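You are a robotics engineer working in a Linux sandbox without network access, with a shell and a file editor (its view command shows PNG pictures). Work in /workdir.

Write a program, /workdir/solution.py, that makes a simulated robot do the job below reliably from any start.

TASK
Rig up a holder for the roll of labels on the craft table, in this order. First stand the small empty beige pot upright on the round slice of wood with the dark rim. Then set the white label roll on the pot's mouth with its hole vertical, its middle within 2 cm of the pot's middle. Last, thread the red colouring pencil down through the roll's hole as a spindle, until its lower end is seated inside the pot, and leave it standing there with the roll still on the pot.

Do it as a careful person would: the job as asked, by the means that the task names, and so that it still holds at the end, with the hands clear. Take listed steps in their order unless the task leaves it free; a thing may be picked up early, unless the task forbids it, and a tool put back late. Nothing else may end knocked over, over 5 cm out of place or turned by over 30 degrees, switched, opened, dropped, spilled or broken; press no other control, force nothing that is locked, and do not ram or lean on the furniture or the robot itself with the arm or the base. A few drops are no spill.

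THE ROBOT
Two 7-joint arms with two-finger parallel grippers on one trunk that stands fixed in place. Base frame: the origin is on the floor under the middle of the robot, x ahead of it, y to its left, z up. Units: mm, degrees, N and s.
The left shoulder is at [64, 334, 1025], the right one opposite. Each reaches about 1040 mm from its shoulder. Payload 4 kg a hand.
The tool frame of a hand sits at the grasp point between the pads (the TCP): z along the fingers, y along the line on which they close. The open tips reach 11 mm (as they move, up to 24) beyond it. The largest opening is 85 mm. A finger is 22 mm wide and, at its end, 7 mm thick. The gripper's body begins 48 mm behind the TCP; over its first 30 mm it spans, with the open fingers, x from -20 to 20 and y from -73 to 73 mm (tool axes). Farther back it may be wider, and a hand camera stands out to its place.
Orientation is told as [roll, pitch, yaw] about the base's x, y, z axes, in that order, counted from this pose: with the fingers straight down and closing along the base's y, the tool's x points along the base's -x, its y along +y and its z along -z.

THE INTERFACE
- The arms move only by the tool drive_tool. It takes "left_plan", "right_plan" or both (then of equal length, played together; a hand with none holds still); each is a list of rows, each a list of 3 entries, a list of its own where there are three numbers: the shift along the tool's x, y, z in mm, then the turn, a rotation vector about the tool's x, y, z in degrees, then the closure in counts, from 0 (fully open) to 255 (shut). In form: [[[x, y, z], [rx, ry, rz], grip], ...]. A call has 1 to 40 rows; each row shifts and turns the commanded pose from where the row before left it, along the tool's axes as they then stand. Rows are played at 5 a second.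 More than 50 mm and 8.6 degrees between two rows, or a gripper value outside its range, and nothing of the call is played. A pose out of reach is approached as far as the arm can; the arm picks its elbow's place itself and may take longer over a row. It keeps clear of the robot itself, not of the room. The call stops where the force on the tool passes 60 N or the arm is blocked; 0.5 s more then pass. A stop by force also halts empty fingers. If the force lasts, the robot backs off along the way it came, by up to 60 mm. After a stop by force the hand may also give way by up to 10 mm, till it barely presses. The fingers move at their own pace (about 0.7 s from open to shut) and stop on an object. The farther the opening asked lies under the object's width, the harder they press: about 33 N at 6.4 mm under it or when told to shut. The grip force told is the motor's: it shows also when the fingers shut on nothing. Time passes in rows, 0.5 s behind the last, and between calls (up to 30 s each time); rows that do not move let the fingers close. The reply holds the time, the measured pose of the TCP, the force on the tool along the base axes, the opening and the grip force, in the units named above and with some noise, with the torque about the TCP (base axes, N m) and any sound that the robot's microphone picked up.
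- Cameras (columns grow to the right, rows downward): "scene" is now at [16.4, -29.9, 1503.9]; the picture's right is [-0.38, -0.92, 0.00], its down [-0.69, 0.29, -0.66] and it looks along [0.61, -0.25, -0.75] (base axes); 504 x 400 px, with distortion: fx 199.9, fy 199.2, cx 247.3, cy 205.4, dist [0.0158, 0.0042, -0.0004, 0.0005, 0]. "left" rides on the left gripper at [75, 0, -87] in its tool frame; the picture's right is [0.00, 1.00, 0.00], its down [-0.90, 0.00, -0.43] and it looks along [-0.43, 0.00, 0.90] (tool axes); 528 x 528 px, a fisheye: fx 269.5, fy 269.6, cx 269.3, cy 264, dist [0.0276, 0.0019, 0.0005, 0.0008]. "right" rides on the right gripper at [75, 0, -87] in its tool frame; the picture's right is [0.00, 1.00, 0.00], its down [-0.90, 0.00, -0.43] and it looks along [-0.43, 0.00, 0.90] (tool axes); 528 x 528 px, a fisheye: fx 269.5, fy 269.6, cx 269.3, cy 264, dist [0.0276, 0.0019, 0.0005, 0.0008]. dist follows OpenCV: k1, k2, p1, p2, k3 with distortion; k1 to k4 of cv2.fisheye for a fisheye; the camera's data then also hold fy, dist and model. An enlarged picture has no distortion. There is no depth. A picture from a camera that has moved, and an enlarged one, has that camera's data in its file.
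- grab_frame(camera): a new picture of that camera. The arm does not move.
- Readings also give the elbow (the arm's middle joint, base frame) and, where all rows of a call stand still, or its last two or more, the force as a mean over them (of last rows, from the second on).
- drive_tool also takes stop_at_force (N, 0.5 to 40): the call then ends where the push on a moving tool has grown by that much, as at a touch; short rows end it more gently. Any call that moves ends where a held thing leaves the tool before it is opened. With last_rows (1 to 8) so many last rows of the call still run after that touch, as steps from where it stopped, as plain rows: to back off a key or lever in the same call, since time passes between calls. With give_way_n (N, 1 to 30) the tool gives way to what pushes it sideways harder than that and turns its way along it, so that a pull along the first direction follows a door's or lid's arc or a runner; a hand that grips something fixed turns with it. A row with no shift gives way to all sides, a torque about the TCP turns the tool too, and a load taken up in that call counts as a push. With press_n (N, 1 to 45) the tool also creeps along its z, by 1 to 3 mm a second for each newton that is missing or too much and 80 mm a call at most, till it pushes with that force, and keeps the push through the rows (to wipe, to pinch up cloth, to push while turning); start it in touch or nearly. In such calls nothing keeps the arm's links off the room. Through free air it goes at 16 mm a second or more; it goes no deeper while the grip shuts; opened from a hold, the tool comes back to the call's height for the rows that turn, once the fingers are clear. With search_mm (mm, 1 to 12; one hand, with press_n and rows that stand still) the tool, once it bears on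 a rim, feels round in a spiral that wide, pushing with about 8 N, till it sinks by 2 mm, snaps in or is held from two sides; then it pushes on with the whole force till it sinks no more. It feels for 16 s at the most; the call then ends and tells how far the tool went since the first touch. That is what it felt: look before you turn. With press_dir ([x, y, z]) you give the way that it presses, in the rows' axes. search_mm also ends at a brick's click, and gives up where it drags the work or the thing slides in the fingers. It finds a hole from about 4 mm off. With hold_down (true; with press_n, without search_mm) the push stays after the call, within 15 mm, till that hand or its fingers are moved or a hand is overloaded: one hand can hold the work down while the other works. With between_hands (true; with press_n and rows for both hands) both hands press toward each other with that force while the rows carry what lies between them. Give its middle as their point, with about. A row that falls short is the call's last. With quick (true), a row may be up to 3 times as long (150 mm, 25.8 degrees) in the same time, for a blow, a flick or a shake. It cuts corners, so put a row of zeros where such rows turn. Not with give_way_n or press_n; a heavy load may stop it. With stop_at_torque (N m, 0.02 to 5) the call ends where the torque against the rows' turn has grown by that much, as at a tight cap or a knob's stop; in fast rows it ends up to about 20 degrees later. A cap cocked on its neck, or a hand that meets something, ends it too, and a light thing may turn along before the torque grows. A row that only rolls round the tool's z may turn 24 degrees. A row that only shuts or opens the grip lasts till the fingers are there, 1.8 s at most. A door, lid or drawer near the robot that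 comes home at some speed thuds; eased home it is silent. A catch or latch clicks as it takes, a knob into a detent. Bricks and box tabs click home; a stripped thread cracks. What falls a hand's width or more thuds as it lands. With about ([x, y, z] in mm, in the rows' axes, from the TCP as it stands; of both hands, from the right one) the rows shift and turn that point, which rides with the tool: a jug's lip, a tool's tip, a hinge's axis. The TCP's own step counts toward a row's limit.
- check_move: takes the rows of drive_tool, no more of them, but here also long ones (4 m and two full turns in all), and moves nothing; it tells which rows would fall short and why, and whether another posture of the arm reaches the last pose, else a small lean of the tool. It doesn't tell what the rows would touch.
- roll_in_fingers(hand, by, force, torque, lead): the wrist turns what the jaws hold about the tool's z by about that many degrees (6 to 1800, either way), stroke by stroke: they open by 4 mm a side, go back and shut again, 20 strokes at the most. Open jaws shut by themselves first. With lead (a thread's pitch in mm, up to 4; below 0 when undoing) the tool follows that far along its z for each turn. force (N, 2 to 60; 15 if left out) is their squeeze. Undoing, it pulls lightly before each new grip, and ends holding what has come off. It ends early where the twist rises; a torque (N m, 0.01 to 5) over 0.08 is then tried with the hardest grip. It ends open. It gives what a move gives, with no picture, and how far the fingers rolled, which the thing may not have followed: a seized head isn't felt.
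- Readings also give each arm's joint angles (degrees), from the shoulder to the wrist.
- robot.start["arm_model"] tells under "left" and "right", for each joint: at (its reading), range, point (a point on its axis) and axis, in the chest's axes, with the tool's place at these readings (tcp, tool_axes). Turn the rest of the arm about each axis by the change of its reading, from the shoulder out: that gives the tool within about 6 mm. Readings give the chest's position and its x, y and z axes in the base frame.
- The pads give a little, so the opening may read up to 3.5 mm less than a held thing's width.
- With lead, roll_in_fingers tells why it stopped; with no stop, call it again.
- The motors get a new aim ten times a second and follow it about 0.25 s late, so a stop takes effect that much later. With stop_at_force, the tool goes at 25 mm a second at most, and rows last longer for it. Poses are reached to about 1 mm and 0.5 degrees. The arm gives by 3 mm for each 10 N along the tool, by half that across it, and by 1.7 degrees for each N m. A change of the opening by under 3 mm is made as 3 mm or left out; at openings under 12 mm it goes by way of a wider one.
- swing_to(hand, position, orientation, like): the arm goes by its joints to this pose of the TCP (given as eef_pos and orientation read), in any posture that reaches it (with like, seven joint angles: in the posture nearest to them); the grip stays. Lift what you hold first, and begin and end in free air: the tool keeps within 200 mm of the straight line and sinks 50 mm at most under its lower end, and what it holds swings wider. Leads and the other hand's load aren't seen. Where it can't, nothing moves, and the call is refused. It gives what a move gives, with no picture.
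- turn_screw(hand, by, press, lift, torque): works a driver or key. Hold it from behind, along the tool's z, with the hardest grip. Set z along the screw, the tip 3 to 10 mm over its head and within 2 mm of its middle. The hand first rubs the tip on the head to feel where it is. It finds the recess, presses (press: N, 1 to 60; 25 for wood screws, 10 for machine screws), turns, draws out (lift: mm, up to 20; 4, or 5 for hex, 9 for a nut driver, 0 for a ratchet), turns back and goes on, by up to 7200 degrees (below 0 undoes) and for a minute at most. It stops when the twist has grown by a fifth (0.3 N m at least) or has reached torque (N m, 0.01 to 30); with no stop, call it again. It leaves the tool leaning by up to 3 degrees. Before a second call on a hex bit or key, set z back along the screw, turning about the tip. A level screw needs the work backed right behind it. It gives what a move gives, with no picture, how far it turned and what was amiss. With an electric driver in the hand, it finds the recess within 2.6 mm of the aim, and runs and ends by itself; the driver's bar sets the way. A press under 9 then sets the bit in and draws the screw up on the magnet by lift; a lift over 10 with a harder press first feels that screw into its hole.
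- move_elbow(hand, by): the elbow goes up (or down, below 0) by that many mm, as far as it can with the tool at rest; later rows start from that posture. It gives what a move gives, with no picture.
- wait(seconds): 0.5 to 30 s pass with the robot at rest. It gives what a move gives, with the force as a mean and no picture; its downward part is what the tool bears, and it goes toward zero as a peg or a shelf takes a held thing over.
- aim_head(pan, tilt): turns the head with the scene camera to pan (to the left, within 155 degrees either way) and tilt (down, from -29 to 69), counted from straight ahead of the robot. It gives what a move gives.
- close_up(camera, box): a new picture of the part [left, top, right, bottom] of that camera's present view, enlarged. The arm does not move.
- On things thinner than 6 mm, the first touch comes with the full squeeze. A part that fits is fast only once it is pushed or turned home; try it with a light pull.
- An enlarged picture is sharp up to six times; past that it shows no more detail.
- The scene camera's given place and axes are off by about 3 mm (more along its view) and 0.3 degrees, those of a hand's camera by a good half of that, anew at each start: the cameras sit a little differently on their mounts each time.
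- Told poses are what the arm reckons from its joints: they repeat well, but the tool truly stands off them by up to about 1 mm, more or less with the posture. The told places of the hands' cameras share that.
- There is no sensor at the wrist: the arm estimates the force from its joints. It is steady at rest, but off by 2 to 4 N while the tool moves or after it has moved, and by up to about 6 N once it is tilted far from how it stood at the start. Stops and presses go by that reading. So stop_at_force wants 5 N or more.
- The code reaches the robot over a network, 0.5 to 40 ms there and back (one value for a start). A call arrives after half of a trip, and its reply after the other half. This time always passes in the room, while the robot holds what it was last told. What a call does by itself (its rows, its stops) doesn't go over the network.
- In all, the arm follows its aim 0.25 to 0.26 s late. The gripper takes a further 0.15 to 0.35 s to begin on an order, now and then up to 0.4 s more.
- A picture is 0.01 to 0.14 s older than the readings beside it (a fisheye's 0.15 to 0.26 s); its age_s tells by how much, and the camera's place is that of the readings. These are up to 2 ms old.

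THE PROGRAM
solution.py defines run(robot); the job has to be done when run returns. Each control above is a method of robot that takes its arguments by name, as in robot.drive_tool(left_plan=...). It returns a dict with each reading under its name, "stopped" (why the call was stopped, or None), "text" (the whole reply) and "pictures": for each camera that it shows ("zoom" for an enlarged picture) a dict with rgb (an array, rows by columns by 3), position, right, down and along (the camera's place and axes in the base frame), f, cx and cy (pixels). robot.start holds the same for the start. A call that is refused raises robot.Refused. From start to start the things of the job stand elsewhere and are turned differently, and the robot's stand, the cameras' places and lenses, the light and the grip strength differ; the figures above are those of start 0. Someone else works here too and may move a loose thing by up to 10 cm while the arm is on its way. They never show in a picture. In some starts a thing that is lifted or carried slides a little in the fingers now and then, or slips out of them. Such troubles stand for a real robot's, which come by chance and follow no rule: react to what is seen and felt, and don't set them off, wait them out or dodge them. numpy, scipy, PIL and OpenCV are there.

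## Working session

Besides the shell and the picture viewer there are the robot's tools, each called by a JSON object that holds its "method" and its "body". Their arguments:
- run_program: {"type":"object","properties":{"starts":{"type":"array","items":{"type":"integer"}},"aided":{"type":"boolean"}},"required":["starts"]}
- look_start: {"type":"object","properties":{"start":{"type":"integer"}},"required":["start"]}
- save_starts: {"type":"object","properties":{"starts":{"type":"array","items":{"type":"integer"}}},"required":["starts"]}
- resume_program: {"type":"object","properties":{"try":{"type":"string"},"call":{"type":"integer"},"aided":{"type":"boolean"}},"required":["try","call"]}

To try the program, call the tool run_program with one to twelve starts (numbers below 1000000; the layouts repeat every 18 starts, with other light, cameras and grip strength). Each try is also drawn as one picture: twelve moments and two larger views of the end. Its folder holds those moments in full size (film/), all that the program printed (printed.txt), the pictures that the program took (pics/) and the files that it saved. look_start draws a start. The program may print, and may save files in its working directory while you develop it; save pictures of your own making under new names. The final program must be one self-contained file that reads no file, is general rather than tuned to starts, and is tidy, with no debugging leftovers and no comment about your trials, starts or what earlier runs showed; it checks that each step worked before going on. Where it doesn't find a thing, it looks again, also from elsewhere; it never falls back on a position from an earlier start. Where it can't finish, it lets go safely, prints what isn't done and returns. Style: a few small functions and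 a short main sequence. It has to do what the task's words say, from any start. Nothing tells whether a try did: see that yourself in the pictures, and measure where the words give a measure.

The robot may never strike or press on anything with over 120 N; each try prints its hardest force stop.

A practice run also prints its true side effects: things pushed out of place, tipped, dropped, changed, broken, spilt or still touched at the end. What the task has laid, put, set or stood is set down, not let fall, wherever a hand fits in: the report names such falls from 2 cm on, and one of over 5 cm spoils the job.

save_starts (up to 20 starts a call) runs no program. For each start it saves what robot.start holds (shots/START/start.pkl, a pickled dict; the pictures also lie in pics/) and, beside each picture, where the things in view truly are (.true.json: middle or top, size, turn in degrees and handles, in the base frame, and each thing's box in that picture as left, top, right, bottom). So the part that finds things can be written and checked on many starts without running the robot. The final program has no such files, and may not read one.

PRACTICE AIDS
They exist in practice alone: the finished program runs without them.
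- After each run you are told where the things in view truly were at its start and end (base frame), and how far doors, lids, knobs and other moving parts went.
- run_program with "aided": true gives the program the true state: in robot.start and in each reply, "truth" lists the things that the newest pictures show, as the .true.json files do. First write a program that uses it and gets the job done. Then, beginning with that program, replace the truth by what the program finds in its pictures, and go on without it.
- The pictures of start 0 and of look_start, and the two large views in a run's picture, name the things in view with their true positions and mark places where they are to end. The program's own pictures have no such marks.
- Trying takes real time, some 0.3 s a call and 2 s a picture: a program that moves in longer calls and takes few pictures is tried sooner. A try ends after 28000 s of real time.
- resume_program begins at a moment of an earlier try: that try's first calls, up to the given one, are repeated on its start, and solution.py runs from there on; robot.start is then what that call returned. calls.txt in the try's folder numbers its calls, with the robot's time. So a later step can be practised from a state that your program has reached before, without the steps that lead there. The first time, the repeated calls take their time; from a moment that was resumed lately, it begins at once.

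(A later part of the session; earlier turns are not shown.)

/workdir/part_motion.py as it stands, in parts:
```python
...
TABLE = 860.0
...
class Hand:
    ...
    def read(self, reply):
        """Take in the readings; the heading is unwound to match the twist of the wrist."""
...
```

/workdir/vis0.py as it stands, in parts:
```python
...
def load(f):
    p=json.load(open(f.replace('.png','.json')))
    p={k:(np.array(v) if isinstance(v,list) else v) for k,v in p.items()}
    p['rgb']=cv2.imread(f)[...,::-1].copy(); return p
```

View /workdir/pics/a.png

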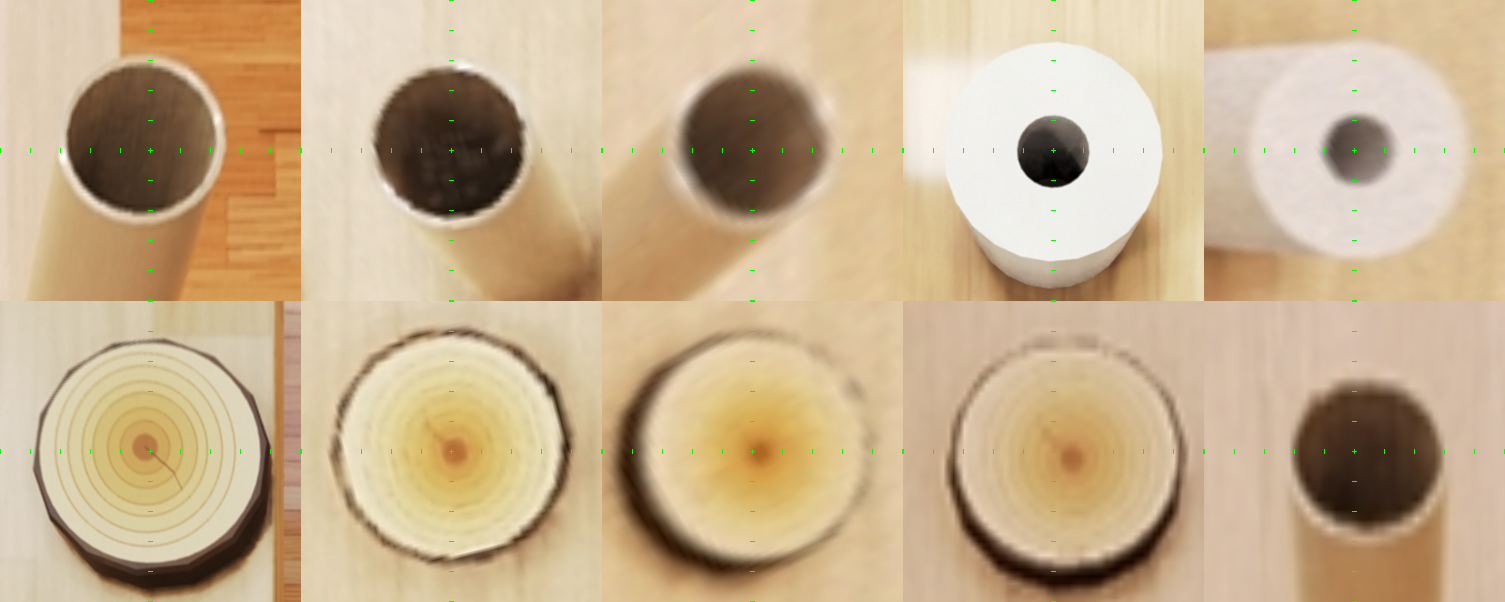

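```bash
cd /workdir; cat > part_vision.py <<'E'


# Round things are known by their top faces. edge: radius of the sharpest ring there.
# marks: (colour channel, darker radius, lighter radius, log contrast), the first across that ring.
Thing = namedtuple("Thing", "name radius height edge marks")
ROUND = Thing("wood round", 40, 8, 37.5, ((1, 39, 34, 0.15), (2, 4, 30, 0.4)))
COVERED_ROUND = ROUND._replace(marks=ROUND.marks[:1])
POT = Thing("pot", 28, 80, 25, ((1, 22, 27, 0.4), (0, 12, 27, 0.5)))
ROLL = Thing("label roll", 36, 60, 12, ((1, 9, 15, 0.3), (2, 8, 24, 0.4), (2, 8, 32, 0.4)))
PENCIL_LENGTH, PENCIL_RED, PENCIL_RADIUS = 158.0, 145.0, 3.5
SPOKES = np.array([[np.cos(a), np.sin(a), 0] for a in np.linspace(0, 2 * np.pi, 36, endpoint=False)])
UP = np.array([0, 0, 1.0])


def unit(vector):
    return vector / np.linalg.norm(vector)


def project(view, points):
    """Pixels of base points, and whether the gripper or the lens mount leaves them in sight."""
    x, y, z = np.moveaxis((points - view["position"]) @ np.array([view["right"], view["down"], view["along"]]).T, -1, 0)
    r = np.hypot(x, y) + 1e-9
    angle = np.arctan2(r, z)
    t = angle if view.get("model") == "fisheye" else r / np.maximum(z, 1e-3)
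    k = view.get("dist", (0, 0))
    scale = t * (1 + k[0] * t**2 + k[1] * t**4) / r
    pixels = np.stack([view["cx"] + view["f"] * scale * x, view["cy"] + view.get("fy", view["f"]) * scale * y], -1)
    across, down = angle * x / r, angle * y / r
    past_fingers = (down < 0.09) | ((abs(across) < 0.29) & (down < 0.55))
    return pixels, (angle < 1.05) & (past_fingers | (view["camera"] == "scene"))


def sample(view, points, image=None):
    """The picture's values at a grid of base points, and which of these it shows."""
    image = view["rgb"] if image is None else image
    pixels, seen = project(view, points)
    seen &= ((pixels >= 1) & (pixels < np.array(image.shape[1::-1]) - 2)).all(-1)
    return cv2.remap(image.astype(np.float32), pixels.astype(np.float32), None, cv2.INTER_LINEAR), seen


def level_grid(centre, reach, step):
    offsets = np.arange(-reach, reach + step / 2, step)
    return centre + np.stack(np.meshgrid(offsets, offsets, [0], indexing="ij"), -1)[:, :, 0]


def likeness(view, thing, grid, step):
    """For each grid point, how well the thing's marks show all round it (at most 1; nan if unseen)."""
    colour, seen = sample(view, grid)
    shade = np.where(seen[..., None], np.log(colour + 25), np.nan)

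    def at(channel, offset):
        move = np.float32([[1, 0, -offset[1] / step], [0, 1, -offset[0] / step]])
        return cv2.warpAffine(shade[..., channel], move, seen.shape[::-1], borderValue=np.nan)

    scores = [sum(np.clip((at(channel, light * spoke) - at(channel, dark * spoke)) / contrast, -1, 1)
                  for spoke in SPOKES[::2]) / 18 for channel, dark, light, contrast in thing.marks]
    return np.min(scores, axis=0)


def fit_ring(view, thing, top):
    """Centre and radius of the thing's sharpest ring near top in one picture, or None."""
    radii = thing.edge + np.arange(-8, 8.1, 0.2)
    sign = np.sign(thing.marks[0][2] - thing.marks[0][1])
    basis = np.column_stack([SPOKES[:, :2], np.ones(len(SPOKES))])
    for _ in range(3):
        colour, seen = sample(view, top + SPOKES[:, None] * radii[:, None])
        slope = sign * ndimage.gaussian_filter1d(colour[..., 1], 3, order=1, axis=1)
        found = radii[slope.argmax(1)] - thing.edge
        sharp = seen.all(1) & (slope.max(1) > 0.8)
        weights = sharp * 1.0
        for slack in (4, 2, 1, 1, 0.7, 0.7):
            fit = np.linalg.lstsq(basis * weights[:, None], found * weights, rcond=None)[0]
            misses = found - basis @ fit
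            weights = sharp / (1 + (misses / slack) ** 2)
        top = top + [fit[0], fit[1], 0]
    return (top, thing.edge + fit[2]) if np.mean(sharp & (abs(misses) < 1.2)) > 0.5 else None


def find(thing, views, centre, reach):
    """The middle of the thing's top face, sought within reach of centre and at its height, or None."""
    step = 2.0
    grid = level_grid(centre, reach + 42, step)
    scores = np.array([likeness(view, thing, grid, step) for view in views])
    seen = np.isfinite(scores)
    scores = np.where(seen, np.maximum(scores, 0), 0)
    eased = np.array([cv2.dilate(score, np.ones((7, 7), np.uint8)) for score in scores])
    agreed = eased.sum(0) / np.maximum(seen.sum(0), min(2, len(views)))
    best = np.unravel_index(agreed.argmax(), agreed.shape)
    if DEBUG: DEBUG(thing, grid, agreed, best)
    if agreed[best] < 0.5:
        return None
    nearby = np.linalg.norm(grid - grid[best], axis=-1) < 12
    tops, weights = [], []
    for view, score in zip(views, scores):
        ring = score[nearby].max() > 0.4 and fit_ring(view, thing, grid[nearby][score[nearby].argmax()])
        if ring and abs(ring[1] - thing.edge) < 2:
            tops.append(ring[0])
            weights.append(np.linalg.norm(ring[0] - view["position"]) ** -2)
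    return np.average(tops, axis=0, weights=weights) if len(tops) >= min(2, len(views)) else None


def red_rods(views, grid):
    """The two ends of each slim red body that all views show in a grid of points, longest first."""
    red = True
    for view in views:
        colour, _ = sample(view, grid.reshape(len(grid), -1, 3))
        r, g, b = np.moveaxis(colour, -1, 0)
        red = red & (r - 2 * g + b > 0.3 * r + 10) & (r > 1.4 * b)
    labels, _ = ndimage.label(red.reshape(grid.shape[:-1]), np.ones((3,) * (grid.ndim - 1)))
    rods = []
    for index, box in enumerate(ndimage.find_objects(labels), 1):
        points = grid[box][labels[box] == index]
        if len(points) > 30:
            middle = points.mean(0)
            spread, directions = np.linalg.eigh(np.cov(points.T))
            along = (points - middle) @ directions[:, 2]
            if spread[1] < 4.5**2:
                rods.append(middle + np.outer([along.min(), along.max()], directions[:, 2]))
    return sorted(rods, key=lambda ends: -np.linalg.norm(ends[1] - ends[0]))


def find_pencil(views, centre, reach):
    """The ends of the red part of the pencil where it lies on the table, or None."""
    grid = level_grid(np.array([*centre[:2], TABLE + PENCIL_RADIUS]), reach, max(0.5, reach / 350))
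    rods = [ends for view in views for ends in red_rods([view], grid)]
    fitting = [ends for ends in rods if abs(np.linalg.norm(ends[1] - ends[0]) - PENCIL_RED) < 12]
    return fitting[0] if fitting else None


def sharpness(view, end, other):
    """How strongly a wooden point stands out from the table beyond this end of the red part."""
    out = unit(end - other)
    strip = end + np.arange(-6, 6.1, 0.5)[:, None, None] * np.cross(out, UP) + np.arange(4, 11, 0.5)[:, None] * out
    return np.ptp(np.log(sample(view, strip)[0][..., 2] + 25).mean(1))


def bare_table(view, grid):
    """Mask of the pixels that have the colour of the table top."""
    colour, seen = sample(view, grid)
    usual = np.median(colour[seen & (np.linalg.norm(grid - grid.mean((0, 1)), axis=-1) < 230)], axis=0)
    r, g, b = np.moveaxis(np.log((cv2.GaussianBlur(view["rgb"], (0, 0), 0.7) + 20.0) / (usual + 20)), -1, 0)
    return (abs(r - g - 0.3 * (g - b)) < 0.06) & (-0.2 < g - b) & (g - b < 0.16) & (g > -0.25)


def map_clutter(views, centre, reach):
    """Points that fill the space over the table where the views show no bare table behind."""
    grid = level_grid(np.array([*centre[:2], TABLE]), reach, 5.0)
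    masks = [bare_table(view, grid) for view in views]
    heights = np.arange(0, 170, 10)
    free = np.zeros((len(heights), *grid.shape[:2]), int)
    for layer, height in zip(free, heights):
        for view, mask in zip(views, masks):
            bare, seen = sample(view, grid + height * UP, mask)
            layer += seen & (bare > 0.8)
    labels, _ = ndimage.label(free[0] >= 2)
    table = np.zeros(labels.shape, np.uint8)
    top = labels == np.bincount(labels[labels > 0]).argmax()
    cv2.fillConvexPoly(table, cv2.convexHull(np.argwhere(top)[:, ::-1].astype(np.int32)), 1)
    filled = np.cumprod(free < 2, axis=0) * ndimage.binary_erosion(table, iterations=3)
    layer, row, column = np.nonzero(filled)
    return grid[row, column] + heights[layer, None] * UP
E
cat > t_det.py <<'E'
import pickle,glob,time,json,sys
exec(open('part_motion.py').read()+open('part_vision.py').read())
info=[]
def DEBUG(thing,grid,agreed,best):
    far=np.linalg.norm(grid-grid[best],axis=-1)>35
    b2=np.unravel_index((agreed*far).argmax(),far.shape)
    info.append(f'{agreed[best]:.2f} second {agreed[b2]:.2f} at {grid[b2][:2]}')
outs=[]
for f in sorted(glob.glob('runs/00[34]_start*/pics.pkl')):
    P=pickle.load(open(f,'rb')); s=f.split('start')[1].split('/')[0]
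    T={}
    for t in json.load(open(f'shots/{s}/pics/000_scene.true.json'))['things']: T.setdefault(t['name'],t)
    for k,p in P.items():
        if k!='truth': p['camera']='scene' if k.startswith('scene') else 'hand'
    if 'left_wide' in P: far=[P[k+'_wide'] for k in ('scene','left','right')]; over=[P[k] for k in ('left0','left1','right0','right1')]
    else: far=[P['scene_zoom'],P['left_park'],P['right_park']]; over=[P[f's{i}'] for i in (0,1,4,5)]
    for nm,views in (('far',far),('all',over+far)):
        for th,n in ((ROUND,'wood round'),(POT,'stir stick pot'),(ROLL,'label roll')):
            t0=time.time()
            r=find(th,views,np.array([660,0,TABLE+th.height]),450)
            print(s,nm,th.name,None if r is None else np.round(r[:2]-T[n]['centre'][:2],1),info[-1],round(time.time()-t0,1))
        e=find_pencil(views,np.array([660,0,0]),450); t=T['colouring pencil']
        d=np.array([np.cos(np.radians(t['yaw'])),np.sin(np.radians(t['yaw'])),0])
        if e is None: print('no pencil'); continue
        if (e[0]-e[1])@d<0: e=e[::-1]
        print(s,nm,'pencil',np.round((e-t['centre'])@np.array([d,np.cross(UP,d)]).T,1).tolist())
    t0=time.time(); C=map_clutter(over+far,np.array([660,0,0]),450); print(len(C),time.time()-t0)
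    H=np.zeros((181,181)); 
    for p in C: H[int((p[0]-210)/5),int((p[1]+450)/5)]=p[2]-850
    outs.append(cv2.applyColorMap((H*255/180).astype(np.uint8),cv2.COLORMAP_TURBO)[::-1,::-1])
cv2.imwrite('pics/a.png',cv2.resize(np.hstack(outs),None,fx=1.7,fy=1.7,interpolation=0))
E
python3 t_det.py
```

```text
0 far wood round [0.5 2.6] 0.82 second 0.39 at [374. 108.] 0.3
0 far pot [3.3 3.2] 0.80 second 0.54 at [308.  30.] 0.2
0 far label roll [0.4 0.7] 1.00 second 0.75 at [312.  28.] 0.3
0 far pencil [[81.5, 3.4], [-59.0, 1.9]]
0 all wood round [1.6 1.7] 0.88 second 0.39 at [386. 108.] 0.5
0 all pot [3.8 1.5] 0.89 second 0.50 at [678. 438.] 0.5
0 all label roll [0.9 2.1] 1.00 second 0.96 at [694. 462.] 0.7
0 all pencil [[80.0, 2.6], [-59.0, 2.4]]
26953 0.25850725173950195
1 far wood round [-0.4  6.9] 0.78 second 0.33 at [830. 306.] 0.2
1 far pot [2.3 6.4] 0.95 second 0.45 at [850. 388.] 0.2
1 far label roll [1.8 1.4] 0.89 second 0.74 at [ 814. -158.] 0.3
1 far pencil [[81.6, 3.4], [-56.8, 1.8]]
1 all wood round [2.5 5.1] 0.90 second 0.69 at [ 776. -454.] 0.5
1 all pot [4.2 3.8] 1.18 second 0.43 at [1126.  304.] 0.4
1 all label roll [2.4 6.2] 0.93 second 0.91 at [ 966. -462.] 0.5
1 all pencil [[81.0, 9.4], [-60.2, 6.9]]
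19708 0.25162601470947266
2 far wood round [0.9 2.5] 0.80 second 0.47 at [416. 288.] 0.2
2 far pot [1.8 3.6] 0.89 second 0.50 at [302. 156.] 0.2
2 far label roll [0.4 3.3] 0.90 second 0.88 at [298.  94.] 0.2
2 far pencil [[74.8, -0.2], [-67.3, 0.0]]
2 all wood round [2.6 2.5] 1.07 second 0.59 at [286.  84.] 0.4
2 all pot [3.5 2.4] 0.94 second 0.50 at [302. 156.] 0.4
2 all label roll [2.7 2.2] 1.12 second 1.04 at [774. 462.] 0.6
2 all pencil [[73.9, 0.3], [-67.3, 0.2]]
25858 0.26271533966064453
3 far wood round [ 0.4 -0.3] 0.97 second 0.46 at [296. 110.] 0.2
3 far pot [2.2 0.2] 1.00 second 0.39 at [414. 268.] 0.2
3 far label roll [ 0.1 -1.1] 1.00 second 0.71 at [366. 260.] 0.3
3 far pencil [[77.4, -4.6], [-61.5, -4.6]]
3 all wood round [0.2 0.5] 0.98 second 0.56 at [292. 274.] 0.4
3 all pot [1.7 1.3] 1.00 second 0.50 at [410. 340.] 0.4
3 all label roll [-0.1 -0.5] 1.00 second 0.80 at [674. 394.] 0.6
3 all pencil [[76.9, 2.2], [-63.1, 2.3]]
16899 0.2520592212677002
7 far wood round [0.9 0.9] 0.98 second 0.49 at [ 722. -352.] 0.2
7 far pot [1.7 0.5] 1.00 second 0.50 at [1102.   88.] 0.2
7 far label roll [0.  0.9] 0.99 second 0.79 at [ 782. -418.] 0.3
7 far pencil [[79.7, -0.2], [-66.1, -0.4]]
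7 all wood round [1.  0.6] 0.99 second 0.42 at [ 850. -454.] 0.4
7 all pot [ 1.3 -0. ] 1.09 second 0.54 at [784. 466.] 0.4
7 all label roll [0.  1.5] 1.00 second 0.80 at [ 994. -462.] 0.6
7 all pencil [[78.3, -2.3], [-63.7, -2.2]]
25423 0.2980372905731201
```

View /workdir/pics/a.png

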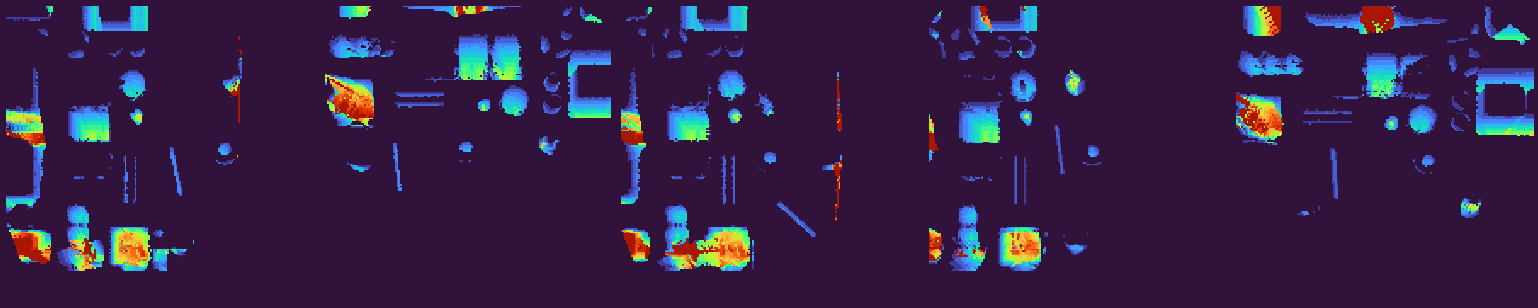

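```bash
cd /workdir; cat > t_err.py <<'E'
import pickle,glob,time,json,sys
exec(open('part_motion.py').read()+open('part_vision.py').read())
for f in sorted(glob.glob('runs/00[34]_start*/pics.pkl')):
    P=pickle.load(open(f,'rb')); s=f.split('start')[1].split('/')[0]
    if s in '07': continue
    T={}
    for t in json.load(open(f'shots/{s}/pics/000_scene.true.json'))['things']: T.setdefault(t['name'],t)
    for k,p in P.items():
        if k in('truth',): continue
        p['camera']='scene' if k.startswith('scene') else 'hand'
        out=[]
        for th,n in ((ROUND,'wood round'),(POT,'stir stick pot'),(ROLL,'label roll')):
            c=np.array([*T[n]['centre'][:2],TABLE+th.height]); r=fit_ring(p,th,c)
            if r is None: out.append('-'.ljust(34)); continue
            out.append(f"{np.round((r[0]-c)[:2],1)} r{r[1]:.1f} px{np.round(project(p,r[0])[0]-project(p,c)[0],1)}".ljust(34))
        print(s,k.ljust(10),*out)
E
python3 t_err.py
```

```text
1 scene      -                                  [5.  2.1] r22.7 px[-0.8 -0.8]      [4.4 4.1] r10.1 px[-0.8 -0.7]     
1 scene_zoom [1.8 3. ] r36.7 px[-1.6 -0.7]      [3.5 2.6] r24.3 px[-1.9 -1.3]      [2.1 3.1] r11.0 px[-1.5 -0.8]     
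1 left_park  [1.8 3.4] r35.6 px[-1.2  0.4]      [3.3 3.2] r22.8 px[-1.4  0. ]      [1.7 0.7] r11.1 px[-0.9 -0.1]     
1 right_park [-1.9  9. ] r35.7 px[-2.5 -1.5]    [1.9 7.6] r24.0 px[-1.9 -2.8]      -                                 
1 s0         [3.1 6.3] r36.9 px[-3.6 -1.5]      [5.5 4. ] r24.3 px[-2.8 -3.3]      [ 2.5 10.6] r11.3 px[-4.  -0.3]   
1 s1         [3.9 5.4] r36.9 px[-3.3 -2.1]      [5.9 2.8] r23.9 px[-2.  -3.3]      [3.3 8.3] r11.1 px[-3.9 -1. ]     
1 s2         [3.8 5.2] r36.7 px[-3.4 -2.4]      [5.2 2.9] r24.2 px[-1.8 -3.5]      [1.9 8.2] r11.1 px[-4.1 -0.9]     
1 s3         [2.  3.3] r36.7 px[-2.1 -1.2]      [3.4 1.4] r24.3 px[-1.  -2.4]      [0.9 6. ] r11.2 px[-2.4 -0.3]     
1 s4         [2.6 4.6] r36.7 px[-2.9 -1.7]      [3.9 2.6] r24.3 px[-1.6 -2.8]      -                                 
1 s5         [2.3 3.6] r36.6 px[-2.3 -1.5]      [3.7 2. ] r24.1 px[-0.9 -2.4]      -                                 
2 scene      -                                  [3.7 2.9] r23.4 px[-0.6 -0.5]      [2.8 2.3] r8.8 px[-0.6 -0.4]      
2 scene_zoom [1.  1.4] r36.7 px[-0.7 -0.3]      [2.  1.4] r24.3 px[-0.6 -0.6]      [1.3 1.9] r10.9 px[-1.1 -0.5]     
2 left_park  [2.2 2.2] r36.3 px[-1.2  0.1]      [4.4 0.5] r22.9 px[-1.5 -0.4]      [3.5 0.5] r8.4 px[-1.2 -0.4]      
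2 right_park [-0.6  3.6] r36.0 px[-0.9 -0.6]    [1.3 5.3] r23.7 px[-0.8 -1. ]      [0.1 4.1] r10.8 px[-1.1 -1.1]     
2 s0         [2.6 2.7] r36.8 px[-1.5 -1.3]      [4.1 2.8] r24.4 px[-1.5 -1.5]      [2.8 2.2] r11.3 px[-1.6 -1.7]     
2 s1         [2.2 3.2] r36.6 px[-2.  -1.2]      [3.3 2.7] r24.4 px[-1.7 -1.3]      [2.5 2.6] r11.3 px[-1.7 -1.6]     
2 s2         [4.6 2.1] r36.7 px[-1.3 -2.9]      [6.  1.9] r24.6 px[-1.4 -3.4]      [4.3 1.1] r11.3 px[-0.8 -2.9]     
2 s3         [2.9 2.1] r36.6 px[-1.3 -1.8]      [4.1 2.1] r24.6 px[-1.2 -2.2]      [2.9 1.5] r11.3 px[-1.1 -2.1]     
2 s4         [4.7 1.9] r36.7 px[-1.2 -3. ]      [4.9 1.9] r24.6 px[-1.2 -3.5]      [4.2 1.2] r11.3 px[-0.8 -3. ]     
2 s5         [2.6 2.4] r36.5 px[-1.5 -1.6]      [2.5 2. ] r24.5 px[-1.5 -1.8]      -                                 
3 left0      [-1.6  2. ] r36.7 px[-0.8  0.9]    -                                  [-1.4  1.1] r11.2 px[-0.5  1.2]   
3 left1      [0.1 3. ] r36.6 px[-1.7  0.4]      [0.7 2.9] r24.3 px[-2.2 -0.1]      -                                 
3 right0     [-0.2 -2.5] r36.6 px[1.4 0.4]      -                                  [ 1.  -1.7] r11.4 px[ 1.3 -0.4]   
3 right1     [1.8 0.2] r36.7 px[ 0.2 -1.1]      [2.4 0.6] r24.8 px[ 0.2 -1.4]      -                                 
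3 scene      [-1.8 -4.3] r35.4 px[1.3 0.4]      [ 0.2 -3.7] r23.4 px[ 1. -0.]      [ 0.8 -4.8] r10.4 px[ 1.8 -0.2]   
3 left       [2.  0.2] r35.8 px[-0.7 -0.2]      [ 4.8 -1.5] r23.0 px[-1.  -0.7]    [ 1.6 -1.9] r10.4 px[-0.4 -0.8]   
3 right      [1.3 3.9] r36.5 px[-0.3 -1.1]      [3.7 4.8] r24.2 px[ 0.  -1.1]      [0.2 4.8] r10.7 px[-0.4 -1.2]     
3 scene_wide [-1.7 -4.6] r36.5 px[2.7 0.7]      [-1.  -4.2] r24.5 px[2.2 0.3]      [-0.4 -5.2] r11.4 px[3.8 0.2]     
3 left_wide  [0.6 0. ] r36.6 px[-0.3 -0.1]      [ 2.4 -0.3] r24.1 px[-1.  -0.5]    [ 0.1 -1.4] r11.4 px[ 0.2 -0.6]   
3 right_wide [1.5 1.9] r36.8 px[ 0.2 -0.9]      [3.8 3.1] r24.7 px[ 0.7 -1.4]      [0.6 2.8] r11.7 px[-0.1 -1.2]     
```

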